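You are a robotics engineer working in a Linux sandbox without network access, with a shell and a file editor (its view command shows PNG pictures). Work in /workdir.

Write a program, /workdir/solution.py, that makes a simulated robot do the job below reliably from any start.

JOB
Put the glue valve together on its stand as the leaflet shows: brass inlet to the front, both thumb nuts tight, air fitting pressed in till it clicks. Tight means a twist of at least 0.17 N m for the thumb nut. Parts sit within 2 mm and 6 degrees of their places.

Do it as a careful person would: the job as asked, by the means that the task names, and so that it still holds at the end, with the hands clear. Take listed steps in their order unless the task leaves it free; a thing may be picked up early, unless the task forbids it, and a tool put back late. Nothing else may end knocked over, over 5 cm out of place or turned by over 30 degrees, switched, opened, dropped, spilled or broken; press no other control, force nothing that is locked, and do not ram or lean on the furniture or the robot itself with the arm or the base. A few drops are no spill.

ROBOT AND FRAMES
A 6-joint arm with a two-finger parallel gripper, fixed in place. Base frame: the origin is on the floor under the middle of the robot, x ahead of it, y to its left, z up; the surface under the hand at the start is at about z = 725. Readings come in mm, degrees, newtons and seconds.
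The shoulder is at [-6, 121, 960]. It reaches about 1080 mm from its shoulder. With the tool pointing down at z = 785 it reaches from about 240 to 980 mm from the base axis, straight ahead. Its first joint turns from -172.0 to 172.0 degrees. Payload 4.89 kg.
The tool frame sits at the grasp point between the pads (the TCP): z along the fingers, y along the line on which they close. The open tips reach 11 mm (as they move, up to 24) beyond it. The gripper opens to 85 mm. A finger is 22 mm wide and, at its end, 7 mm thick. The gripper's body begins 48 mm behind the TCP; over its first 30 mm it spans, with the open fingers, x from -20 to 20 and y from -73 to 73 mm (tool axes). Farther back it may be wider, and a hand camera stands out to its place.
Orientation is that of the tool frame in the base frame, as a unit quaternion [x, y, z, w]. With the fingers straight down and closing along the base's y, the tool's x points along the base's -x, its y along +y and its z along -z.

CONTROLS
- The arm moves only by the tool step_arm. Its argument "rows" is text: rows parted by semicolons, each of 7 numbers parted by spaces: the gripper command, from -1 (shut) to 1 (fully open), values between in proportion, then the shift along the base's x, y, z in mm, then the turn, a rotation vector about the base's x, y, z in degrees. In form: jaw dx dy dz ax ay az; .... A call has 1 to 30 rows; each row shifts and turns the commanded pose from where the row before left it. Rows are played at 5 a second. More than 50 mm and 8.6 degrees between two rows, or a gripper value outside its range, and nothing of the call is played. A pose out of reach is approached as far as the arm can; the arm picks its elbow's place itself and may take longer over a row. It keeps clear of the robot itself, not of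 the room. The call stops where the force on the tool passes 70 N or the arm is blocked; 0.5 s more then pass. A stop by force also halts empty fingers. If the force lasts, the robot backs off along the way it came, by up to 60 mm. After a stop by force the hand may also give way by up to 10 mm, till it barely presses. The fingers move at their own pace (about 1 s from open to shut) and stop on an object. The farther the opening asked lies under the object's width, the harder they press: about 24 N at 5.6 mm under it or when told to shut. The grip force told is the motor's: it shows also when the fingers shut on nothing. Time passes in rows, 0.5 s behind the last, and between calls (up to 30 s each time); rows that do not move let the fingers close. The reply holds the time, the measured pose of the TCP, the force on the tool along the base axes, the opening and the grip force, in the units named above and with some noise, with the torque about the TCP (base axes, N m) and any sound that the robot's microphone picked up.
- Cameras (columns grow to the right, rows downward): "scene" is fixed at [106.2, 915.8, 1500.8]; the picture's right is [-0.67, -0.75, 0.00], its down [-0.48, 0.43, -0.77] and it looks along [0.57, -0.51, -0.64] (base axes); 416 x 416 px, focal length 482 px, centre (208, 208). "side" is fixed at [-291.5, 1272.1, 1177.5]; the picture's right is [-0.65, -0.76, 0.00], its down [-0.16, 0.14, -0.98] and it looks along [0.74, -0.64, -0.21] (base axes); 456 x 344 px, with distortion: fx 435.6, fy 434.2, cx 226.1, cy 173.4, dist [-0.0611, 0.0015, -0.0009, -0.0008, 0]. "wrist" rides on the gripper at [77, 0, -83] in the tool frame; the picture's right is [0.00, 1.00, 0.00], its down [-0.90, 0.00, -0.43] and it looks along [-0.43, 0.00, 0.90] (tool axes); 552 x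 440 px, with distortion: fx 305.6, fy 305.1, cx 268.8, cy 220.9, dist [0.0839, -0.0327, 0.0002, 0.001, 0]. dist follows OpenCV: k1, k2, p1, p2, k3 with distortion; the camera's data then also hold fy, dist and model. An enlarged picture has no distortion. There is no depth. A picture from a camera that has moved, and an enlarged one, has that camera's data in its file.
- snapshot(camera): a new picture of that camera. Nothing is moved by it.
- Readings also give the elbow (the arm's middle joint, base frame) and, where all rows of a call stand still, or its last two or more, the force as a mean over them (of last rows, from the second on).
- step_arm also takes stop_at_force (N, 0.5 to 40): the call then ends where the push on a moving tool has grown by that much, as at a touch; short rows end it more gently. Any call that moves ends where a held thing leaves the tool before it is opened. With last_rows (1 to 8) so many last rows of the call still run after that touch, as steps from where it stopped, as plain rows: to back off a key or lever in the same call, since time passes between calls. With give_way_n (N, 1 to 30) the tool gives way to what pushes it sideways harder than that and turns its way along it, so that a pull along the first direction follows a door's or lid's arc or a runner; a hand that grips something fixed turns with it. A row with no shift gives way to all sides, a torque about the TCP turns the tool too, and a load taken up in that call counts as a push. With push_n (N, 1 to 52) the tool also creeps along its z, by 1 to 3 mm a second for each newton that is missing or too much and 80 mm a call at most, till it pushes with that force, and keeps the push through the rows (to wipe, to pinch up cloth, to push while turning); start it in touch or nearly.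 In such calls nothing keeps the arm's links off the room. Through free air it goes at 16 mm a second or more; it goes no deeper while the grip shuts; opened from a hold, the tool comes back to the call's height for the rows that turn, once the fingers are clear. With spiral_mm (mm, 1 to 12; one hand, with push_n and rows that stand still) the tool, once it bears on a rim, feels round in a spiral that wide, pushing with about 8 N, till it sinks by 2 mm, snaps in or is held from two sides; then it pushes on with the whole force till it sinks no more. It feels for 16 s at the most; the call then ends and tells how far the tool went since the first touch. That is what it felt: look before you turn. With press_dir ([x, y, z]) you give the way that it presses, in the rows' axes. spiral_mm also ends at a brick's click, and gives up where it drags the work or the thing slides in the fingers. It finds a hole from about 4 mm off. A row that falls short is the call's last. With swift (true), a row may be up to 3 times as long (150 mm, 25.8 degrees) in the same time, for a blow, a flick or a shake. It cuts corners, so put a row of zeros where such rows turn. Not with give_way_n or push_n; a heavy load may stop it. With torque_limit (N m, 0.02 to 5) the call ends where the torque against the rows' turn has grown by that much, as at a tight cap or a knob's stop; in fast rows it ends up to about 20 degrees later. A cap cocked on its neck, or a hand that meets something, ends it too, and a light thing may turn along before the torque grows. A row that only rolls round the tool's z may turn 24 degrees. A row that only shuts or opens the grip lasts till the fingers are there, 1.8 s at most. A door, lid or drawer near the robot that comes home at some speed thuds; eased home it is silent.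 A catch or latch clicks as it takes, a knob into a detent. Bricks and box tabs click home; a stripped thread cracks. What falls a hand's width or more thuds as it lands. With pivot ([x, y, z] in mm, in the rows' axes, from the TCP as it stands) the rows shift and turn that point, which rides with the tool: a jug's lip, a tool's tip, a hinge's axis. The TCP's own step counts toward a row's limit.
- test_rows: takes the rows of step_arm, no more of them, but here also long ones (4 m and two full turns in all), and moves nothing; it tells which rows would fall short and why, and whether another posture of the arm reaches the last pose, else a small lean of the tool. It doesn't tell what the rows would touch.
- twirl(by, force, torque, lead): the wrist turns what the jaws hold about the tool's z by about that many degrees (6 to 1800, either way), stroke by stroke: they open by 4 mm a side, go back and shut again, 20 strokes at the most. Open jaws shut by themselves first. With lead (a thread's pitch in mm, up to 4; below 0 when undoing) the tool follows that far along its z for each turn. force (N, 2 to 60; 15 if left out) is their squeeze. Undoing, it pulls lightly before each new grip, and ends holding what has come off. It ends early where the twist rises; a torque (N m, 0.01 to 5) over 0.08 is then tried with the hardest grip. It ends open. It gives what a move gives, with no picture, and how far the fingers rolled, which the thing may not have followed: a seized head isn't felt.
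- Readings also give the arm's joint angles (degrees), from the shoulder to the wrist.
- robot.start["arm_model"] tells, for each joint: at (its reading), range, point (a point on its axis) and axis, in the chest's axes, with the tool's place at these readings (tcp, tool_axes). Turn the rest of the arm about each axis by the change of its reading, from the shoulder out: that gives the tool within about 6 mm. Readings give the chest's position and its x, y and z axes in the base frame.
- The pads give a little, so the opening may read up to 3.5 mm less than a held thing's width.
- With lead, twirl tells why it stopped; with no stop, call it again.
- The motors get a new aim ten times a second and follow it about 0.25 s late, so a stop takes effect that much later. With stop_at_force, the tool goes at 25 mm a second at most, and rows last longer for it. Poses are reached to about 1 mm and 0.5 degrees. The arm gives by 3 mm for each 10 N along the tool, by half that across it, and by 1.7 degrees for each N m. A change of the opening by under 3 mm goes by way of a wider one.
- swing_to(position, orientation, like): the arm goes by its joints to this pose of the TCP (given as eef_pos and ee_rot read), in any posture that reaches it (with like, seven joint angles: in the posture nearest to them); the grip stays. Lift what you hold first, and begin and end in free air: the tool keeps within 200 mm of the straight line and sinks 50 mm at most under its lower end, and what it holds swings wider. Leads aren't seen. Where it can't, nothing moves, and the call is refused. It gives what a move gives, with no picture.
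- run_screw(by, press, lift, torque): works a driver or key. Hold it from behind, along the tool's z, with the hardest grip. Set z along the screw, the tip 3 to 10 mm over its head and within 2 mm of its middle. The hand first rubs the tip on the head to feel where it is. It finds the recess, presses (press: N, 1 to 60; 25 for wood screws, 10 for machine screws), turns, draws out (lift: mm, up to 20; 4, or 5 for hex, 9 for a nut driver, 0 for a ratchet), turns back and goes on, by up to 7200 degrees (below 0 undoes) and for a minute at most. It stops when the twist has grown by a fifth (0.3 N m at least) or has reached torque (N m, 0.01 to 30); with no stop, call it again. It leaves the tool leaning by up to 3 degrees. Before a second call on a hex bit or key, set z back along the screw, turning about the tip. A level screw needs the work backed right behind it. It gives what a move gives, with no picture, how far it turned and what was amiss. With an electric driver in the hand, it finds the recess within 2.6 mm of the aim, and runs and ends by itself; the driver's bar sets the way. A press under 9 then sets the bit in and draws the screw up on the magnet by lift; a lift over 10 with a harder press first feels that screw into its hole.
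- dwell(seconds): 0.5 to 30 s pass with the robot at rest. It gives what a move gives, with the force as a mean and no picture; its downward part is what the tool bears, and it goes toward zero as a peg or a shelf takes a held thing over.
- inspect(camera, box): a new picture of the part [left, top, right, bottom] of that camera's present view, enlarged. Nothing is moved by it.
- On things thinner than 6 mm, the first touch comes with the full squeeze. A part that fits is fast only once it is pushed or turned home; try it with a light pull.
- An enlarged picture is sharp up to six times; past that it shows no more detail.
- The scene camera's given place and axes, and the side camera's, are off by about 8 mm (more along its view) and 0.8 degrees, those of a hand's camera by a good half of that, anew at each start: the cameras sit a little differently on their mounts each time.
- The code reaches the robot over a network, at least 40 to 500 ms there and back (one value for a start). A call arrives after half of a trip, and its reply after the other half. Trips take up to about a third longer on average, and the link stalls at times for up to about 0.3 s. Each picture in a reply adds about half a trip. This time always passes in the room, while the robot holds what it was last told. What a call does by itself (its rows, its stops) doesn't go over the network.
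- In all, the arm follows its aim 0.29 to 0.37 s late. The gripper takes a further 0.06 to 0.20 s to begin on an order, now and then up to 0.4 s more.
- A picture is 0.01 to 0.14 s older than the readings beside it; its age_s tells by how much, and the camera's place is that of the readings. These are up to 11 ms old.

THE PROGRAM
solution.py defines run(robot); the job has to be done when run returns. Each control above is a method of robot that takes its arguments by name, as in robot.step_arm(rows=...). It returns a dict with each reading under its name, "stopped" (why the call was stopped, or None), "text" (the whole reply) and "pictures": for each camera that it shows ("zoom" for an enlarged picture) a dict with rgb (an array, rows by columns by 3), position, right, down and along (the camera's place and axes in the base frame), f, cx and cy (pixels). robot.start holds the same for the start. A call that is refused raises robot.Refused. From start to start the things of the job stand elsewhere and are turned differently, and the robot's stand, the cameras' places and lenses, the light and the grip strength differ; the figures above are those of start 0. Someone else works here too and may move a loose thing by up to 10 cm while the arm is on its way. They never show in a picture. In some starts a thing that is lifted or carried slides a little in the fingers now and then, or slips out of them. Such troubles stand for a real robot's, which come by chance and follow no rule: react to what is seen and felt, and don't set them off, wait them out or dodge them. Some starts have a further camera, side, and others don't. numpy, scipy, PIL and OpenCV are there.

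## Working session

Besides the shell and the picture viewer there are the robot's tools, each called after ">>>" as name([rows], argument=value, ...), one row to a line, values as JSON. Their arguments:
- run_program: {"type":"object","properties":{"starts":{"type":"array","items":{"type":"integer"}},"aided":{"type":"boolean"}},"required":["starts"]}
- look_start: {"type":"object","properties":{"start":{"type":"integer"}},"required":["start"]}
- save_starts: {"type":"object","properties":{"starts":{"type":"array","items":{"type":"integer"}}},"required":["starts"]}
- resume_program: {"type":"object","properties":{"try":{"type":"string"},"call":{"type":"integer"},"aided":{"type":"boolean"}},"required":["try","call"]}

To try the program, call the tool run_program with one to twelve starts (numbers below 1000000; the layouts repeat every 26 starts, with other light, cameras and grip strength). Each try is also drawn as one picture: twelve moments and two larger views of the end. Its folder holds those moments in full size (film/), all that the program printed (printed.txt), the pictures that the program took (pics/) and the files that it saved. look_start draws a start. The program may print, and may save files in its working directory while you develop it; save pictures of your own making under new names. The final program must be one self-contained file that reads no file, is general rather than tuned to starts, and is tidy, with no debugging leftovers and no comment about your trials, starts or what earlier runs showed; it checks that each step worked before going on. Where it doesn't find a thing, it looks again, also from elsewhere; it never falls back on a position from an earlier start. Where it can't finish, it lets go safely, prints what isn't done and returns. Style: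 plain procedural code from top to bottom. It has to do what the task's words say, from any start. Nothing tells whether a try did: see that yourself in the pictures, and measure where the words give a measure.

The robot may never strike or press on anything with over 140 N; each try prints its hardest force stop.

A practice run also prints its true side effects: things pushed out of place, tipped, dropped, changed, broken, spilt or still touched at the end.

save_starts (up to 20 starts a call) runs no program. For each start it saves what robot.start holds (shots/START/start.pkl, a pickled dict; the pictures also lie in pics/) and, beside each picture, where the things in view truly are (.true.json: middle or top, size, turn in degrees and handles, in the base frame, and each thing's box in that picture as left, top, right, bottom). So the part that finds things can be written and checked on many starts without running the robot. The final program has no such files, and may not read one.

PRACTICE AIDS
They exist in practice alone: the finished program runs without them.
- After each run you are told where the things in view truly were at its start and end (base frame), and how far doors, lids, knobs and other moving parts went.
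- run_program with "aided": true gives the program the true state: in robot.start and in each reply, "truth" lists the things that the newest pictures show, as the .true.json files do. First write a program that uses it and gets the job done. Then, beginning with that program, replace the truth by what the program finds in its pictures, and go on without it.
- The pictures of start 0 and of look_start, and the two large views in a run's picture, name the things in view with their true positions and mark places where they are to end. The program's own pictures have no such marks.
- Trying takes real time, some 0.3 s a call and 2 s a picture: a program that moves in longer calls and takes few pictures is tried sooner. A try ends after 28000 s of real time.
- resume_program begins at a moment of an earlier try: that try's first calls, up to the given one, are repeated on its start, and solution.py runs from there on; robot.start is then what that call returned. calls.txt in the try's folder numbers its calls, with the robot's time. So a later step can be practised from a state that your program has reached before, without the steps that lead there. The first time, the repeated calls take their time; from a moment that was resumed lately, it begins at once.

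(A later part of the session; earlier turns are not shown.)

>>> run_program(starts=[100,101,102,103,104,105,106,107,108,109,110,111])

```text
start 100: the program ran to its end; ended at 1515 s after 631 calls; force stops 0; side effects: none; picture: runs/038_start100/film.png
truly, at the start (base frame, mm): seat plate middle [651.0, 214.0, 730.0], turned 82.0 degrees; glue chamber middle [924.0, 469.0, 735.0], turned -90.0 degrees; gland plate middle [779.0, 458.0, 730.0], turned 20.0 degrees; air cylinder middle [913.0, -34.0, 736.0], turned 94.0 degrees; cylinder cover middle [699.0, 19.0, 730.0], turned 163.0 degrees; piston needle middle [790.0, 223.0, 740.0], turned 167.0 degrees; thumb nut middle [698.0, 539.0, 733.0], turned 118.0 degrees; thumb nut middle [840.0, 383.0, 733.0], turned -138.0 degrees; air fitting middle [860.0, 100.0, 774.0], turned 0.0 degrees
truly, at the end (base frame, mm): seat plate middle [820.0, 239.0, 766.0], turned 91.0 degrees; glue chamber middle [811.0, 240.0, 781.0], turned -89.0 degrees; gland plate middle [820.0, 240.0, 796.0], turned 90.0 degrees; air cylinder middle [819.0, 239.0, 812.0], turned -90.0 degrees; cylinder cover middle [821.0, 239.0, 828.0], turned -90.0 degrees; piston needle middle [820.0, 240.0, 791.0], turned -55.0 degrees; thumb nut middle [820.0, 214.0, 841.0], turned 42.0 degrees; thumb nut middle [820.0, 266.0, 841.0], turned 164.0 degrees; air fitting middle [821.0, 239.0, 842.0], turned 90.0 degrees; leaflet middle [1069.0, 194.0, 858.0], turned -92.0 degrees
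Setback: the piston needle left the fingers.
Setback: the first thumb nut left the fingers.
Setback: the second thumb nut has moved.
Setback: the second thumb nut left the fingers.
The valve is put together.

start 101: the program ran to its end; ended at 1105 s after 453 calls; force stops 0; side effects: none; picture: runs/038_start101/film.png
truly, at the start (base frame, mm): seat plate middle [646.0, 341.0, 730.0], turned 150.0 degrees; glue chamber middle [784.0, 666.0, 735.0], turned 26.0 degrees; gland plate middle [564.0, 673.0, 730.0], turned 131.0 degrees; air cylinder middle [846.0, 322.0, 736.0], turned -93.0 degrees; cylinder cover middle [728.0, 80.0, 730.0], turned 142.0 degrees; piston needle middle [727.0, 159.0, 734.0], turned 115.0 degrees; thumb nut middle [796.0, 584.0, 733.0], turned -21.0 degrees; thumb nut middle [571.0, 496.0, 733.0], turned -36.0 degrees; air fitting middle [810.0, 250.0, 774.0], turned 0.0 degrees
truly, at the end (base frame, mm): seat plate middle [770.0, 391.0, 766.0], turned -90.0 degrees; glue chamber middle [762.0, 390.0, 781.0], turned -90.0 degrees; gland plate middle [770.0, 391.0, 796.0], turned 90.0 degrees; air cylinder middle [771.0, 391.0, 812.0], turned -90.0 degrees; cylinder cover middle [770.0, 391.0, 828.0], turned -90.0 degrees; piston needle middle [770.0, 391.0, 791.0], turned 169.0 degrees; thumb nut middle [770.0, 364.0, 841.0], turned -78.0 degrees; thumb nut middle [770.0, 416.0, 841.0], turned -89.0 degrees; air fitting middle [770.0, 391.0, 842.0], turned 74.0 degrees; leaflet middle [1000.0, 436.0, 858.0], turned -87.0 degrees
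The valve is put together.

start 102: the program ran to its end; ended at 1158 s after 527 calls; force stops 0; side effects: none; picture: runs/038_start102/film.png
truly, at the start (base frame, mm): seat plate middle [678.0, 690.0, 730.0], turned -19.0 degrees; glue chamber middle [792.0, 403.0, 735.0], turned -48.0 degrees; gland plate middle [727.0, 182.0, 730.0], turned 41.0 degrees; air cylinder middle [995.0, 19.0, 736.0], turned 176.0 degrees; cylinder cover middle [751.0, 63.0, 730.0], turned -22.0 degrees; piston needle middle [883.0, 60.0, 734.0], turned -31.0 degrees; thumb nut middle [622.0, 507.0, 733.0], turned 7.0 degrees; thumb nut middle [755.0, 520.0, 733.0], turned -140.0 degrees; air fitting middle [860.0, 150.0, 774.0], turned 0.0 degrees
truly, at the end (base frame, mm): seat plate middle [820.0, 290.0, 766.0], turned 90.0 degrees; glue chamber middle [811.0, 289.0, 781.0], turned -90.0 degrees; gland plate middle [820.0, 290.0, 796.0], turned 90.0 degrees; air cylinder middle [820.0, 289.0, 812.0], turned -90.0 degrees; cylinder cover middle [820.0, 291.0, 828.0], turned 90.0 degrees; piston needle middle [820.0, 290.0, 791.0], turned -175.0 degrees; thumb nut middle [820.0, 316.0, 841.0], turned -34.0 degrees; thumb nut middle [820.0, 264.0, 841.0], turned 173.0 degrees; air fitting middle [820.0, 291.0, 842.0], turned 68.0 degrees; leaflet middle [1059.0, 390.0, 858.0], turned -94.0 degrees
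Setback: the glue chamber cannot be put in with this grip.
Setback: the glue chamber cannot be put in with this grip.
Setback: the gland plate left the fingers.
The valve is put together.

start 103: the program ran to its end; ended at 1147 s after 449 calls; force stops 0; side effects: none; picture: runs/038_start103/film.png
truly, at the start (base frame, mm): seat plate middle [552.0, 189.0, 730.0], turned -56.0 degrees; glue chamber middle [741.0, 624.0, 735.0], turned 113.0 degrees; gland plate middle [627.0, 366.0, 730.0], turned 177.0 degrees; air cylinder middle [777.0, 2.0, 736.0], turned -112.0 degrees; cylinder cover middle [952.0, 19.0, 730.0], turned -177.0 degrees; piston needle middle [881.0, 194.0, 734.0], turned 33.0 degrees; thumb nut middle [737.0, 521.0, 733.0], turned -33.0 degrees; thumb nut middle [772.0, 335.0, 733.0], turned 77.0 degrees; air fitting middle [810.0, 100.0, 774.0], turned 0.0 degrees
truly, at the end (base frame, mm): seat plate middle [771.0, 240.0, 766.0], turned 90.0 degrees; glue chamber middle [761.0, 241.0, 781.0], turned -90.0 degrees; gland plate middle [770.0, 241.0, 796.0], turned -90.0 degrees; air cylinder middle [770.0, 240.0, 812.0], turned -90.0 degrees; cylinder cover middle [771.0, 240.0, 828.0], turned -90.0 degrees; piston needle middle [770.0, 240.0, 791.0], turned 168.0 degrees; thumb nut middle [770.0, 214.0, 841.0], turned -91.0 degrees; thumb nut middle [770.0, 266.0, 841.0], turned 8.0 degrees; air fitting middle [771.0, 240.0, 842.0], turned 90.0 degrees; leaflet middle [1020.0, 283.0, 858.0], turned -91.0 degrees
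The valve is put together.

start 104: the program ran to its end; ended at 1185 s after 453 calls; force stops 0; side effects: none; picture: runs/038_start104/film.png
truly, at the start (base frame, mm): seat plate middle [651.0, 517.0, 730.0], turned 46.0 degrees; glue chamber middle [816.0, 680.0, 735.0], turned 109.0 degrees; gland plate middle [744.0, 506.0, 730.0], turned 89.0 degrees; air cylinder middle [543.0, 177.0, 736.0], turned -99.0 degrees; cylinder cover middle [550.0, 462.0, 730.0], turned 153.0 degrees; piston needle middle [775.0, 354.0, 734.0], turned -109.0 degrees; thumb nut middle [638.0, 665.0, 733.0], turned -37.0 degrees; thumb nut middle [475.0, 475.0, 733.0], turned -33.0 degrees; air fitting middle [710.0, 250.0, 774.0], turned 0.0 degrees
truly, at the end (base frame, mm): seat plate middle [669.0, 390.0, 766.0], turned 90.0 degrees; glue chamber middle [662.0, 390.0, 781.0], turned -90.0 degrees; gland plate middle [670.0, 391.0, 796.0], turned 90.0 degrees; air cylinder middle [669.0, 390.0, 812.0], turned -90.0 degrees; cylinder cover middle [669.0, 390.0, 828.0], turned -90.0 degrees; piston needle middle [670.0, 390.0, 791.0], turned 169.0 degrees; thumb nut middle [670.0, 364.0, 841.0], turned -87.0 degrees; thumb nut middle [670.0, 416.0, 841.0], turned -62.0 degrees; air fitting middle [669.0, 390.0, 842.0], turned 75.0 degrees; leaflet middle [938.0, 393.0, 858.0], turned -89.0 degrees
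The valve is put together.

start 105: the program ran to its end; ended at 1227 s after 537 calls; force stops 0; side effects: none; picture: runs/038_start105/film.png
truly, at the start (base frame, mm): seat plate middle [869.0, 263.0, 730.0], turned 166.0 degrees; glue chamber middle [543.0, 370.0, 735.0], turned 102.0 degrees; gland plate middle [795.0, 654.0, 730.0], turned 65.0 degrees; air cylinder middle [851.0, 56.0, 736.0], turned -44.0 degrees; cylinder cover middle [797.0, 413.0, 730.0], turned -106.0 degrees; piston needle middle [897.0, 367.0, 734.0], turned 71.0 degrees; thumb nut middle [609.0, 560.0, 733.0], turned -164.0 degrees; thumb nut middle [692.0, 484.0, 733.0], turned 156.0 degrees; air fitting middle [810.0, 150.0, 774.0], turned 0.0 degrees
truly, at the end (base frame, mm): seat plate middle [770.0, 289.0, 766.0], turned 90.0 degrees; glue chamber middle [761.0, 291.0, 781.0], turned -90.0 degrees; gland plate middle [769.0, 290.0, 796.0], turned 90.0 degrees; air cylinder middle [770.0, 289.0, 812.0], turned 90.0 degrees; cylinder cover middle [770.0, 289.0, 828.0], turned 90.0 degrees; piston needle middle [770.0, 290.0, 791.0], turned 149.0 degrees; thumb nut middle [770.0, 264.0, 841.0], turned 138.0 degrees; thumb nut middle [770.0, 316.0, 841.0], turned 116.0 degrees; air fitting middle [770.0, 289.0, 842.0], turned 85.0 degrees; leaflet middle [1041.0, 302.0, 858.0], turned -91.0 degrees
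Setback: the glue chamber left the fingers.
Setback: the glue chamber left the fingers.
Setback: the gland plate left the fingers.
Setback: the air cylinder left the fingers.
The valve is put together.

start 106: the program ran to its end; ended at 1139 s after 420 calls; force stops 0; side effects: none; picture: runs/038_start106/film.png
truly, at the start (base frame, mm): seat plate middle [596.0, 493.0, 730.0], turned -20.0 degrees; glue chamber middle [766.0, 381.0, 735.0], turned -150.0 degrees; gland plate middle [645.0, 765.0, 730.0], turned -30.0 degrees; air cylinder middle [552.0, 297.0, 736.0], turned -68.0 degrees; cylinder cover middle [505.0, 167.0, 730.0], turned 67.0 degrees; piston needle middle [590.0, 123.0, 734.0], turned 30.0 degrees; thumb nut middle [592.0, 660.0, 733.0], turned -4.0 degrees; thumb nut middle [527.0, 581.0, 733.0], turned -135.0 degrees; air fitting middle [710.0, 250.0, 774.0], turned 0.0 degrees
truly, at the end (base frame, mm): seat plate middle [670.0, 390.0, 766.0], turned 90.0 degrees; glue chamber middle [661.0, 391.0, 781.0], turned -90.0 degrees; gland plate middle [670.0, 390.0, 796.0], turned 90.0 degrees; air cylinder middle [671.0, 389.0, 812.0], turned 90.0 degrees; cylinder cover middle [670.0, 390.0, 828.0], turned 90.0 degrees; piston needle middle [670.0, 390.0, 791.0], turned 179.0 degrees; thumb nut middle [670.0, 364.0, 841.0], turned -55.0 degrees; thumb nut middle [670.0, 416.0, 841.0], turned -171.0 degrees; air fitting middle [670.0, 390.0, 842.0], turned 75.0 degrees; leaflet middle [941.0, 449.0, 858.0], turned -91.0 degrees
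The valve is put together.

start 107: the program ran to its end; ended at 1135 s after 464 calls; force stops 0; side effects: none; picture: runs/038_start107/film.png
truly, at the start (base frame, mm): seat plate middle [771.0, 408.0, 730.0], turned 168.0 degrees; glue chamber middle [725.0, 584.0, 735.0], turned 132.0 degrees; gland plate middle [516.0, 836.0, 730.0], turned 112.0 degrees; air cylinder middle [752.0, 224.0, 736.0], turned 23.0 degrees; cylinder cover middle [424.0, 353.0, 730.0], turned 86.0 degrees; piston needle middle [638.0, 214.0, 734.0], turned 128.0 degrees; thumb nut middle [553.0, 757.0, 733.0], turned 18.0 degrees; thumb nut middle [520.0, 571.0, 733.0], turned 47.0 degrees; air fitting middle [710.0, 300.0, 774.0], turned 0.0 degrees
truly, at the end (base frame, mm): seat plate middle [670.0, 441.0, 766.0], turned 90.0 degrees; glue chamber middle [661.0, 440.0, 781.0], turned -90.0 degrees; gland plate middle [671.0, 441.0, 796.0], turned 90.0 degrees; air cylinder middle [671.0, 440.0, 812.0], turned 90.0 degrees; cylinder cover middle [670.0, 441.0, 828.0], turned 90.0 degrees; piston needle middle [670.0, 440.0, 791.0], turned -170.0 degrees; thumb nut middle [670.0, 414.0, 841.0], turned -30.0 degrees; thumb nut middle [670.0, 466.0, 841.0], turned -2.0 degrees; air fitting middle [670.0, 441.0, 842.0], turned 78.0 degrees; leaflet middle [933.0, 395.0, 858.0], turned -88.0 degrees
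Setback: the air cylinder left the fingers.
The valve is put together.

start 108: the program ran to its end; ended at 1283 s after 508 calls; force stops 0; side effects: none; picture: runs/038_start108/film.png
truly, at the start (base frame, mm): seat plate middle [592.0, 549.0, 730.0], turned 119.0 degrees; glue chamber middle [751.0, 674.0, 735.0], turned 81.0 degrees; gland plate middle [727.0, 806.0, 730.0], turned 0.0 degrees; air cylinder middle [762.0, 110.0, 736.0], turned 170.0 degrees; cylinder cover middle [609.0, 431.0, 730.0], turned -44.0 degrees; piston needle middle [832.0, 251.0, 734.0], turned 45.0 degrees; thumb nut middle [625.0, 676.0, 733.0], turned 21.0 degrees; thumb nut middle [730.0, 543.0, 733.0], turned -36.0 degrees; air fitting middle [810.0, 300.0, 774.0], turned 0.0 degrees
truly, at the end (base frame, mm): seat plate middle [770.0, 439.0, 766.0], turned 90.0 degrees; glue chamber middle [760.0, 440.0, 781.0], turned -90.0 degrees; gland plate middle [769.0, 439.0, 796.0], turned 90.0 degrees; air cylinder middle [771.0, 440.0, 812.0], turned -90.0 degrees; cylinder cover middle [770.0, 440.0, 828.0], turned 90.0 degrees; piston needle middle [770.0, 440.0, 791.0], turned 167.0 degrees; thumb nut middle [770.0, 466.0, 841.0], turned -22.0 degrees; thumb nut middle [770.0, 414.0, 841.0], turned -133.0 degrees; air fitting middle [770.0, 440.0, 842.0], turned 71.0 degrees; leaflet middle [959.0, 566.0, 858.0], turned -80.0 degrees
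Setback: the glue chamber cannot be put in with this grip.
Setback: the glue chamber cannot be put in with this grip.
Setback: the first thumb nut has moved.
The valve is put together.

start 109: the program ran to its end; ended at 1223 s after 496 calls; force stops 0; side effects: none; picture: runs/038_start109/film.png
truly, at the start (base frame, mm): seat plate middle [766.0, 567.0, 730.0], turned -140.0 degrees; glue chamber middle [464.0, 695.0, 735.0], turned -141.0 degrees; gland plate middle [631.0, 530.0, 730.0], turned -59.0 degrees; air cylinder middle [742.0, 179.0, 736.0], turned -20.0 degrees; cylinder cover middle [580.0, 397.0, 730.0], turned -1.0 degrees; piston needle middle [502.0, 167.0, 734.0], turned -157.0 degrees; thumb nut middle [587.0, 757.0, 733.0], turned -84.0 degrees; thumb nut middle [729.0, 664.0, 733.0], turned 44.0 degrees; air fitting middle [760.0, 300.0, 774.0], turned 0.0 degrees
truly, at the end (base frame, mm): seat plate middle [720.0, 441.0, 766.0], turned -90.0 degrees; glue chamber middle [712.0, 440.0, 781.0], turned -90.0 degrees; gland plate middle [720.0, 441.0, 796.0], turned -90.0 degrees; air cylinder middle [720.0, 440.0, 812.0], turned 90.0 degrees; cylinder cover middle [719.0, 440.0, 828.0], turned 90.0 degrees; piston needle middle [720.0, 441.0, 791.0], turned 169.0 degrees; thumb nut middle [720.0, 414.0, 841.0], turned -100.0 degrees; thumb nut middle [720.0, 466.0, 841.0], turned -7.0 degrees; air fitting middle [719.0, 440.0, 842.0], turned 75.0 degrees; leaflet middle [989.0, 440.0, 858.0], turned -90.0 degrees
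Setback: the air cylinder left the fingers.
Setback: the air cylinder left the fingers.
Setback: the second thumb nut left the fingers.
The valve is put together.

start 110: the program ran to its end; ended at 1121 s after 429 calls; force stops 0; side effects: none; picture: runs/038_start110/film.png
truly, at the start (base frame, mm): seat plate middle [627.0, 711.0, 730.0], turned -49.0 degrees; glue chamber middle [505.0, 423.0, 735.0], turned -94.0 degrees; gland plate middle [707.0, 526.0, 730.0], turned 178.0 degrees; air cylinder middle [632.0, 110.0, 736.0], turned 151.0 degrees; cylinder cover middle [537.0, 300.0, 730.0], turned -52.0 degrees; piston needle middle [615.0, 361.0, 734.0], turned -163.0 degrees; thumb nut middle [660.0, 599.0, 733.0], turned 6.0 degrees; thumb nut middle [483.0, 553.0, 733.0], turned -119.0 degrees; air fitting middle [710.0, 200.0, 774.0], turned 0.0 degrees
truly, at the end (base frame, mm): seat plate middle [670.0, 340.0, 766.0], turned -90.0 degrees; glue chamber middle [661.0, 340.0, 781.0], turned -90.0 degrees; gland plate middle [670.0, 339.0, 796.0], turned -90.0 degrees; air cylinder middle [670.0, 341.0, 812.0], turned -90.0 degrees; cylinder cover middle [671.0, 341.0, 828.0], turned 90.0 degrees; piston needle middle [669.0, 340.0, 791.0], turned -169.0 degrees; thumb nut middle [670.0, 314.0, 841.0], turned -43.0 degrees; thumb nut middle [670.0, 366.0, 841.0], turned -176.0 degrees; air fitting middle [671.0, 341.0, 842.0], turned 79.0 degrees; leaflet middle [901.0, 403.0, 858.0], turned -80.0 degrees
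The valve is put together.

start 111: the program ran to its end; ended at 1262 s after 521 calls; force stops 0; side effects: none; picture: runs/038_start111/film.png
truly, at the start (base frame, mm): seat plate middle [547.0, 302.0, 730.0], turned -3.0 degrees; glue chamber middle [799.0, 751.0, 735.0], turned 173.0 degrees; gland plate middle [793.0, 584.0, 730.0], turned 53.0 degrees; air cylinder middle [829.0, 283.0, 736.0], turned 91.0 degrees; cylinder cover middle [592.0, 433.0, 730.0], turned -139.0 degrees; piston needle middle [821.0, 496.0, 734.0], turned 166.0 degrees; thumb nut middle [599.0, 662.0, 733.0], turned -3.0 degrees; thumb nut middle [663.0, 617.0, 733.0], turned -146.0 degrees; air fitting middle [760.0, 300.0, 774.0], turned 0.0 degrees
truly, at the end (base frame, mm): seat plate middle [720.0, 441.0, 766.0], turned 90.0 degrees; glue chamber middle [711.0, 440.0, 781.0], turned -90.0 degrees; gland plate middle [721.0, 439.0, 796.0], turned 90.0 degrees; air cylinder middle [721.0, 440.0, 812.0], turned 90.0 degrees; cylinder cover middle [720.0, 439.0, 828.0], turned -90.0 degrees; piston needle middle [720.0, 440.0, 791.0], turned -170.0 degrees; thumb nut middle [720.0, 466.0, 841.0], turned -53.0 degrees; thumb nut middle [720.0, 414.0, 841.0], turned 161.0 degrees; air fitting middle [720.0, 439.0, 842.0], turned 75.0 degrees; leaflet middle [993.0, 489.0, 858.0], turned -90.0 degrees
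Setback: the seat plate left the fingers.
Setback: the air cylinder left the fingers.
Setback: the first thumb nut left the fingers.
The valve is put together.
```

```bash
cd /workdir && ls && cat build.sh && wc -l src/*.py && ls runs | tail -15
```

```text
bak
build.sh
dev
lg.sh
mont.py
ov.sh
pics
runs
shots
show_starts.py
solution.py
src
start0
trials
#!/bin/bash
# build.sh [debug [trial.py]]
cd /workdir; cat src/[0-9]*.py > solution.py
[ -n "$1" ] && cat src/debug.py >> solution.py
[ -n "$2" ] && cat $2 >> solution.py
python3 -c "compile(open('solution.py').read(),'s','exec')"; wc -l solution.py
  228 src/1_shapes.py
  242 src/2_vision.py
  558 src/3_arm.py
  497 src/4_job.py
   90 src/debug.py
 1615 total
037_start30
037_start34
037_start39
038_start100
038_start101
038_start102
038_start103
038_start104
038_start105
038_start106
038_start107
038_start108
038_start109
038_start110
038_start111
```

```bash
cd /workdir && cat src/1_shapes.py src/2_vision.py
```

```text
"""Put the glue valve together on its stand.

The hand camera surveys the bench and is calibrated on the stand. Each part is then
found by fitting its edges in pictures, gripped, measured again in the fingers, set in
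its place by feel and checked. Lengths are in mm, angles in degrees, poses are 4 x 4.
"""
from functools import cache
from itertools import islice, permutations, product
from types import SimpleNamespace

import cv2
import numpy as np
from numpy.linalg import inv, norm
from scipy.optimize import least_squares
from scipy.spatial import KDTree
from scipy.spatial.transform import Rotation


class Setback(Exception):
    """A step did not work, and may be tried again."""


class DeadEnd(Setback):
    """A step did not work, and there is no use in trying it again."""


arm = SimpleNamespace()     # the robot, its last readings and what it holds
camera = SimpleNamespace()  # the hand camera's lens, mount and colours
bench = SimpleNamespace()   # the bench's height and where the things on it were last seen


# ---------------------------------------------------------------- poses

@cache
def rotation(yaw, pitch, roll):
    return Rotation.from_euler('ZYX', [yaw, pitch, roll], degrees=True).as_matrix()


def frame(at=(0, 0, 0), yaw=0, pitch=0, roll=0):
    pose = np.eye(4)
    pose[:3, :3], pose[:3, 3] = rotation(yaw, pitch, roll), at
    return pose


def nudge(six):
    """The pose given by a shift and a rotation vector."""
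    pose = frame(six[:3])
    pose[:3, :3] = Rotation.from_rotvec(six[3:], degrees=True).as_matrix()
    return pose


def raised(pose, height):
    return frame((0, 0, height)) @ pose


def apply(pose, points):
    return np.asarray(points, float) @ pose[:3, :3].T + pose[:3, 3]


def unit(vectors):
    return vectors / np.maximum(norm(vectors, axis=-1, keepdims=True), 1e-9)


def wrap(angle):
    return (angle + 180) % 360 - 180


def heading(vector):
    return np.degrees(np.arctan2(vector[1], vector[0]))


def lean(vector):
    """The angle between a unit vector and straight up."""
    return np.degrees(np.arccos(np.clip(vector[2], -1, 1)))


def tipping(first, second):
    """The rotation vector that takes one direction into another."""
    axis = np.cross(first, second)
    return unit(axis) * np.degrees(np.arctan2(norm(axis), np.dot(first, second)))


def turn_between(first, second):
    return Rotation.from_matrix(second[:3, :3] @ first[:3, :3].T).as_rotvec(degrees=True)


# ---------------------------------------------------------------- shapes

def box(x, y, z, colour=None, within=np.eye(4)):
    spans = np.array([x, y, z], float)
    return SimpleNamespace(round=False, pose=within @ frame(spans.mean(1)),
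                           half=abs(spans[:, 1] - spans[:, 0]) / 2, colour=colour)


def cylinder(radius, z, colour=None, within=np.eye(4)):
    solid = box((-radius, radius), (-radius, radius), z, colour, within)
    solid.round = True
    return solid


def line(start, end, spacing):
    """Points along an edge, each with the edge's direction."""
    count = int(norm(end - start) / spacing) + 1
    points = start + (np.arange(count)[:, None] + .5) / count * (end - start)
    return np.stack([points, np.tile(unit(end - start), (count, 1))], 1)


def circle(centre, radius, spacing):
    angles = np.linspace(0, 2 * np.pi, max(16, int(2 * np.pi * radius / spacing)), endpoint=False)
    out = np.c_[np.cos(angles), np.sin(angles), 0 * angles]
    return np.stack([centre + radius * out, np.cross([0, 0, 1], out)], 1)


def moved_edges(pose, edges):
    return edges @ pose[:3, :3].T + [pose[:3, 3], (0, 0, 0)]


def solid_edges(solid, spacing):
    """A box's edges, or a cage round a cylinder."""
    if solid.round:
        edges = [circle((0, 0, end * solid.half[2]), solid.half[0], spacing) for end in (-1, 1)]
        edges += [line(a, b, spacing) for a, b in zip(edges[0][::2, 0], edges[1][::2, 0])]
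    else:
        corners = np.array(list(product((-1, 1), repeat=3)))
        edges = [line(a * solid.half, b * solid.half, spacing)
                 for a in corners for b in corners if (a != b).sum() == 1 and b.sum() > a.sum()]
    return moved_edges(solid.pose, np.concatenate(edges))


def cage(solids, spacing):
    return np.concatenate([solid_edges(solid, spacing)[:, 0] for solid in solids])


def shape(solids, rings, spacing, repeats=360):
    """Solids, rings (x, y, z, radius) on their faces, and the turn after which it looks alike."""
    edges = [solid_edges(solid, spacing) for solid in solids if not solid.round]
    edges += [circle(ring[:3], ring[3], spacing) for ring in rings]
    hull = cage(solids, 4)
    middle = (hull.min(0) + hull.max(0)) / 2
    return SimpleNamespace(solids=solids, edges=np.concatenate(edges), spacing=spacing, hull=hull,
                           repeats=repeats, middle=middle, radius=norm(hull - middle, axis=1).max())


def plate(height, colour, bore, inlet=()):
    holes = [(0, y, z, radius) for z in (0, height)
             for y, radius in ((-ROD_Y, 3.55), (0, bore), (ROD_Y, 3.55))]
    return shape([box((-17, 17), (-37, 37), (0, height), colour), *inlet], holes, 2.5,
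                 360 if inlet else 180)


def distance(solids, pose, points):
    """How far each point lies outside the solids (below 0: inside)."""
    nearest = np.full(np.shape(points)[:-1], np.inf)
    for solid in solids:
        x, y, z = np.moveaxis(abs(apply(inv(pose @ solid.pose), points)), -1, 0)
        if solid.round:
            over = np.array([np.hypot(x, y) - solid.half[0], z - solid.half[2]])
        else:
            over = np.array([x - solid.half[0], y - solid.half[1], z - solid.half[2]])
        outside = np.sqrt((np.maximum(over, 0) ** 2).sum(0))
        nearest = np.minimum(nearest, outside + np.minimum(over.max(0), 0))
    return nearest


# A part's origin is under its middle as it sits in the valve. The stand's is on the bench,
# midway between its rods. The front is toward -x.
ROD_Y, ROD_TOP = 26, 116
TIGHT = .17
SEAT, CHAMBER, GLAND, NEEDLE, CYLINDER, COVER, FITTING = (
    'seat plate', 'glue chamber', 'gland plate', 'piston needle', 'air cylinder',
    'cylinder cover', 'air fitting')
NUTS = ('first thumb nut', 'second thumb nut')
PLATES = (SEAT, CHAMBER, GLAND, CYLINDER, COVER)
PINS = (NEEDLE, FITTING)
STAND, HOLDER, LEAFLET = 'stand', 'holder', 'leaflet'
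SCREWS = list(product((-33.2, 38.3), (-48.3, 48.3)))
INLET = frame((-17, 0, 10), pitch=-90)
NUT = shape([cylinder(12.5, (5, 16), 'grey'), cylinder(7, (0, 5))],
            [(0, 0, 16, 3.4), (0, 0, 16, 12.5), (0, 0, 5, 12.5), (0, 0, 0, 7), (0, 0, 0, 3.4)], 1.5, 0)
SHAPES = {
    SEAT: plate(10, 'grey', 2.6),
    CHAMBER: plate(20, 'grey', 2.7, [cylinder(6, (0, 5), None, INLET),
                                     cylinder(4.5, (5, 18), 'brass', INLET)]),
    GLAND: plate(10, 'brass', 2.6),
    NEEDLE: shape([cylinder(9.5, (37.5, 51.5)), cylinder(2, (4.5, 36)), cylinder(7.8, (36, 53)),
                   cylinder(.7, (0, 1))],
                  [(0, 0, 36, 8.2), (0, 0, 42.7, 9.55), (0, 0, 45.4, 9.55), (0, 0, 53, 7.8)], 1.2, 0),
    CYLINDER: plate(22, 'blue', 10.3),
    COVER: plate(10, 'black', 4.3),
    NUTS[0]: NUT,
    NUTS[1]: NUT,
    FITTING: shape([cylinder(6.7, (14.7, 32.8), 'blue'), cylinder(7.7, (32.8, 36)),
                    cylinder(7.2, (8.6, 14.7)), cylinder(3.2, (.1, 8.6))],
                   [(0, 0, 36, 3), (0, 0, 36, 7.75), (0, 0, 14.7, 6.75), (0, 0, 8.6, 7.2),
                    (0, 0, 0, 2.4)], 1.2, 0),
    STAND: shape([box((-44, 48.8), (-59, 59), (0, 5.3), 'grey'), box((-16.9, 16.9), (-37, 37), (24, 35.3)),
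                  box((16.5, 31), (-24.9, 24.9), (5.3, 33.3)),
                  *[cylinder(2.9, (35.3, ROD_TOP - 1), None, frame((0, y, 0))) for y in (-ROD_Y, ROD_Y)],
                  *[cylinder(5, (5.3, 8.3), None, frame((x, y, 0))) for x, y in SCREWS]],
                 [(x, y, 8.3, radius) for x, y in SCREWS for radius in (2, 5)], 4),
    HOLDER: shape([box((-55, 55), (-25, 25), (0, 40), 'grey')], [(-30, 0, 40, 2.8)], 4),
    LEAFLET: shape([box((0, 313), (-223, 223), (-185, -1), None, frame(pitch=-65))], [], 50),
}
# The order of work, and each part's place on the stand.
PLACES = {SEAT: (0, 0, 36), CHAMBER: (0, 0, 46), GLAND: (0, 0, 66), NEEDLE: (0, 0, 40),
          CYLINDER: (0, 0, 76), COVER: (0, 0, 98), NUTS[0]: (0, ROD_Y, 108),
          NUTS[1]: (0, -ROD_Y, 108), FITTING: (0, 0, 99)}
IN_HOLDER = frame((30, 0, 31))


def on_floor(name, pose, spot):
    """A pose shifted so that the thing's middle is over a spot and its lowest point level with it."""
    form = SHAPES[name]
    foot = np.r_[apply(pose, form.middle)[:2], apply(pose, form.hull)[:, 2].min()]
    return frame(spot - foot) @ pose


def ways_to_lie(name):
    """The ways in which a thing can rest: ready to go in, then by quarter turns less ready."""
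    pitches = {NEEDLE: (90, 180), STAND: (0,), HOLDER: (0,)}.get(name, (0, 90) if name in PLATES else (0, 90, 180))
    return [frame(pitch=pitch) for pitch in pitches]


def face_up(name, pose):
    """A plate's two faces are alike, so the upper one counts as its top."""
    if name in PLATES and pose[2, 2] < 0:
        return pose @ frame((0, 0, 2 * SHAPES[name].middle[2]), roll=180)
    return pose


# ---------------------------------------------------------------- pictures

def aimed(picture, pose):
    """The picture as taken from this camera pose."""
    return SimpleNamespace(**{**vars(picture), 'pose': pose, 'eye': pose[:3, 3]})


def mounted(picture):
    return aimed(picture, picture.tool @ camera.mount)


def project(picture, points):
    local = apply(inv(picture.pose), points)
    return local[..., :2] / np.maximum(local[..., 2:], 1) * picture.f + picture.centre


def cast(picture, points, height):
    """Where the camera's rays through the points meet a level plane."""
    rays = points - picture.eye
    return picture.eye + rays * (height - picture.eye[2]) / np.minimum(rays[..., 2:], -1e-3)


def unproject(picture, pixels, height):
    flat = (np.asarray(pixels, float) - picture.centre) / picture.f
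    return cast(picture, apply(picture.pose, np.insert(flat, 2, 1, axis=-1)), height)


def inside(picture, pixels, border=2):
    return ((pixels > border) & (pixels < np.array(picture.rgb.shape[1::-1]) - 1 - border)).all(-1)


def sample(image, pixels):
    return cv2.remap(image, pixels.astype(np.float32), None, cv2.INTER_LINEAR,
                     borderMode=cv2.BORDER_REPLICATE)


def tints(rgb):
    """Greenness, blueness and brightness, on a logarithmic scale."""
    red, green, blue = np.moveaxis(np.log(rgb + 8), -1, 0)
    return np.array([green - (red + blue) / 2, blue - red, green])


def learn_bench_colour(pictures):
    found = np.concatenate([tints(picture.rgb[::4, ::4]).reshape(3, -1) for picture in pictures], 1)
    camera.bench_tints = np.median(found[:, found[0] >= np.percentile(found[0], 50)], axis=1)


def colours(rgb):
    green, blue, light = tints(rgb)
    blue, light = blue - camera.bench_tints[1], light - camera.bench_tints[2]
    plain = abs(blue) < .45
    on_bench = plain & (green > .55 * camera.bench_tints[0])
    return {'bench': on_bench, 'blue': blue >= .45, 'brass': blue <= -.45,
            'black': plain & ~on_bench & (light < -.35), 'grey': plain & ~on_bench & (light > -.45)}


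def edge_field(image):
    """For each pixel the doubled angle of its edge, as a vector of length 0 (flat) to 1."""
    dx, dy = (cv2.Sobel(image, cv2.CV_32F, i, 1 - i, scale=1 / 8) for i in (1, 0))
    xx, yy, xy = (dx * dx).sum(2), (dy * dy).sum(2), (dx * dy).sum(2)
    return np.dstack([yy - xx, -2 * xy]) / (xx + yy + 12)[..., None]


def doubled(directions):
    x, y = unit(directions).T
    return np.c_[x * x - y * y, 2 * x * y]


# ---------------------------------------------------------------- fitting shapes to pictures

GLIMPSE = 70  # so few points of a shape's edges tell little


def hidden(solids, pose, points, eye, steps=np.geomspace(.5, 80, 12)):
    rays = points[:, None] + unit(eye - points)[:, None] * steps[:, None]
    return distance(solids, pose, rays).min(1) < -.03


def visible_edges(picture, form, pose):
    """The edges and outlines of a shape that the camera sees, in the base frame."""
    edges = [form.edges]
    for solid in form.solids:
        eye = apply(inv(pose @ solid.pose), picture.eye)
        radius, length = solid.half[0], solid.half * (0, 0, 1)
        if solid.round and norm(eye[:2]) > radius + .15 * abs(eye[2]):
            for side in (-1, 1):
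                angle = np.arctan2(eye[1], eye[0]) + side * np.arccos(radius / norm(eye[:2]))
                rim = radius * np.array([np.cos(angle), np.sin(angle), 0])
                edges.append(moved_edges(solid.pose, line(rim - length, rim + length, form.spacing)))
    edges = moved_edges(pose, np.concatenate(edges))
    edges = edges[~hidden(form.solids, pose, edges[:, 0], picture.eye)]
    for solids, place in picture.blinds:
        edges = edges[~hidden(solids, place, edges[:, 0], picture.eye, np.arange(1, 120, 4.))]
    return edges


def search(picture, form, poses, reach, cell, plane=np.eye(4)):
    """Slide each pose in a plane by up to reach; return the score and pose that match best."""
    seen = [moved_edges(inv(plane), visible_edges(picture, form, pose)) for pose in poses]
    if min(map(len, seen)) < 10:
        return 0, poses[0]
    blur = .5 * cell * picture.f / norm(picture.eye - poses[0][:3, 3])
    picture = aimed(picture, inv(plane) @ picture.pose)
    height = np.median(seen[0][:, 0, 2])
    flat = [cast(picture, edges[:, 0], height)[:, :2] for edges in seen]
    low, high = np.concatenate(flat).min(0), np.concatenate(flat).max(0)
    slack = int(reach / cell) + 1
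    columns, rows = np.minimum((high - low) / cell + 2, 600).astype(int)
    x, y = np.meshgrid(np.arange(-slack, columns + slack), np.arange(-slack, rows + slack))
    plan = np.dstack([low[0] + x * cell, low[1] + y * cell, np.full(x.shape, height)])
    pixels = project(picture, plan)
    field = edge_field(sample(cv2.GaussianBlur(picture.rgb, (0, 0), blur), pixels))
    field *= sample(picture.unexplained, pixels)[..., None]
    best = 0, poses[0]
    for pose, edges, points in zip(poses, seen, flat):
        ahead = cast(picture, edges[:, 0] + .1 * edges[:, 1], height)[:, :2]
        column, row = np.minimum(np.rint((points - low) / cell), (columns - 1, rows - 1)).astype(int).T
        template = np.zeros((rows, columns, 2), np.float32)
        np.add.at(template, (row, column), doubled(ahead - points) / len(points))
        _, score, _, at = cv2.minMaxLoc(cv2.matchTemplate(field, template, cv2.TM_CCORR))
        if score > best[0]:
            best = score, frame(plane[:3, :2] @ (np.array(at) - slack) * cell) @ pose
    return best


def match_edges(picture, edges, reach):
    """Look across each edge for the picture's own; return pixels, normals (mm/px) and weights."""
    pixels = project(picture, edges[:, 0])
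    along = unit(project(picture, edges[:, 0] + .1 * edges[:, 1]) - pixels)
    across = along[:, ::-1] * (-1, 1)
    scale = picture.f / norm(edges[:, 0].mean(0) - picture.eye)
    span = max(reach * scale, 1.5)
    offsets = np.arange(-int(2 * span) - 3, int(2 * span) + 4) / 2
    track = pixels[:, None] + offsets[:, None] * across[:, None]
    profile = sum(sample(picture.rgb, track + k * along[:, None]) for k in (-1.2, 0, 1.2)) / 3
    slope = norm(profile[:, 4:] - profile[:, :-4], axis=2) / 2
    before, here, after, offsets = slope[:, :-2], slope[:, 1:-1], slope[:, 2:], offsets[3:-3]
    merit = np.sqrt(here) * ((here >= before) & (here > after)) * np.exp(-(offsets / span) ** 2)
    pick = np.arange(len(edges)), merit.argmax(1)
    bend = np.maximum(2 * here - before - after, 1e-6)[pick]
    offset = offsets[pick[1]] + np.clip((after - before)[pick] / bend, -1, 1) / 4
    weight = (merit[pick] > 0) * inside(picture, pixels) * here[pick] ** 2 / (here[pick] ** 2 + 16)
    return pixels + offset[:, None] * across, across / scale, weight


def agreement(picture, form, pose):
    """The share of a shape's edges that the picture shows. A mere glimpse counts for less."""
    edges = visible_edges(picture, form, pose)
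    if len(edges) < 10:
        return 0
    pixels = project(picture, edges[:, 0])
    along = project(picture, edges[:, 0] + .1 * edges[:, 1]) - pixels
    found = sample(edge_field(picture.rgb), pixels[None])[0]
    return (found * doubled(along)).sum(1) @ inside(picture, pixels) / max(len(edges), GLIMPSE)


def refine(pictures, form, pose, freedom, axes=np.eye(4), reaches=(2.5, 2, 1.5, 1, .7, .5)):
    """Pull a pose onto the pictures' edges. freedom: its likely error along and about the axes."""
    pivot = axes.copy()
    pivot[:3, 3] = apply(pose, form.middle)
    local = inv(pivot) @ pose
    change = np.zeros(6)
    for reach in reaches:
        pose = pivot @ nudge(change) @ local
        tries = [pivot @ nudge(change + step) @ local @ inv(pose) for step in .01 * np.eye(6)]
        matches = []
        for picture in pictures:
            edges = visible_edges(picture, form, pose)
            if len(edges) >= 10:
                pixels, across, weight = match_edges(picture, edges, reach)
                misses = [((project(picture, apply(trial, edges[:, 0])) - pixels) * across).sum(1)
                          for trial in (np.eye(4), *tries)]
                matches.append(np.array([weight, *misses]))
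        if not matches:
            return 0, pose
        weight, miss, *nudged = np.concatenate(matches, 1)
        slopes = (np.array(nudged) - miss) / .01
        stiffness = (.5 * reach / np.array(freedom)) ** 2
        step = np.zeros(6)
        for _ in range(5):
            pull = slopes * weight / (1 + ((miss + step @ slopes) / (.3 * reach)) ** 2)
            step = -np.linalg.solve(pull @ slopes.T + np.diag(stiffness), pull @ miss + stiffness * change)
        change += step
    pose = pivot @ nudge(change) @ local
    return np.mean([agreement(picture, form, pose) for picture in pictures]), pose


def right_colour(picture, form, pose):
    spread = np.array(list(product((-.65, -.3, .3, .65), repeat=3)))
    for solid in form.solids:
        if solid.colour:
            points = apply(pose @ solid.pose, spread * solid.half)
            if colours(sample(picture.rgb, project(picture, points)[None]))[solid.colour].mean() < .35:
                return False
    return True


def resting_poses(name, spot, fallen):
    """The poses in which a thing may lie over a spot, in groups that differ by their turn alone."""
    form, groups = SHAPES[name], []
    for tipped in ways_to_lie(name)[:None if fallen or name in PINS else 1]:
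        on_side = abs(tipped[2, 2]) < .5
        yaws = range(0, 360 if on_side and not form.repeats else max(form.repeats, 1), 5)
        poses = [on_floor(name, frame(yaw=yaw) @ tipped, np.r_[spot[:2], bench.z]) for yaw in yaws]
        groups += [poses[:36], poses[36:]] if name == CHAMBER else [poses]
    return groups


ON_BENCH, ANYHOW = (9, 9, .005, .02, .02, 9), (9, 9, 5, 9, 9, 9)
WIDE = (3, 3, 2, 2, 1.5, 1, .7, .5)
LEAST_AREA = {SEAT: 1700, CHAMBER: 1700, GLAND: 1700, CYLINDER: 1500, COVER: 1500, NUTS[0]: 300,
              NUTS[1]: 300, NEEDLE: 100, FITTING: 120, STAND: 7000, HOLDER: 4000}


def sightings(picture, names):
    """Try the named things on each patch that stands out from the bench."""
    masks = colours(picture.rgb)
    patches = cv2.morphologyEx((~masks['bench']).astype(np.uint8), cv2.MORPH_CLOSE, np.ones((5, 5)))
    count, labels, stats, _ = cv2.connectedComponentsWithStats(patches)
    found = []
    for label in range(1, count):
        left, top, width, height, _ = stats[label]
        corners = unproject(picture, list(product((left, left + width), (top, top + height))), bench.z + 10)
        spot, extent = corners.mean(0), norm(corners[3] - corners[0]) / 2
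        pixel_area = norm(np.cross(corners[3] - corners[0], corners[2] - corners[1])) / 2 / width / height
        if stats[label, 4] * pixel_area > 32000 or extent > 220:
            continue
        for name in names:
            form = SHAPES[name]
            area = masks[form.solids[0].colour or 'grey'][labels == label].sum() * pixel_area
            if area < LEAST_AREA[name] / (4 if name in bench.fallen else 1):
                continue
            for poses in resting_poses(name, spot, name in bench.fallen):
                cell = np.clip(form.radius / 30, .8, 2)
                score, pose = search(picture, form, poses, max(extent - form.radius / 2, 22), cell)
                if score > .25:
                    score, pose = refine([picture], form, pose, ON_BENCH, reaches=(2.5, 1.5, 1))
                    if right_colour(picture, form, pose):
                        found.append((score, name, pose))
    return found
```

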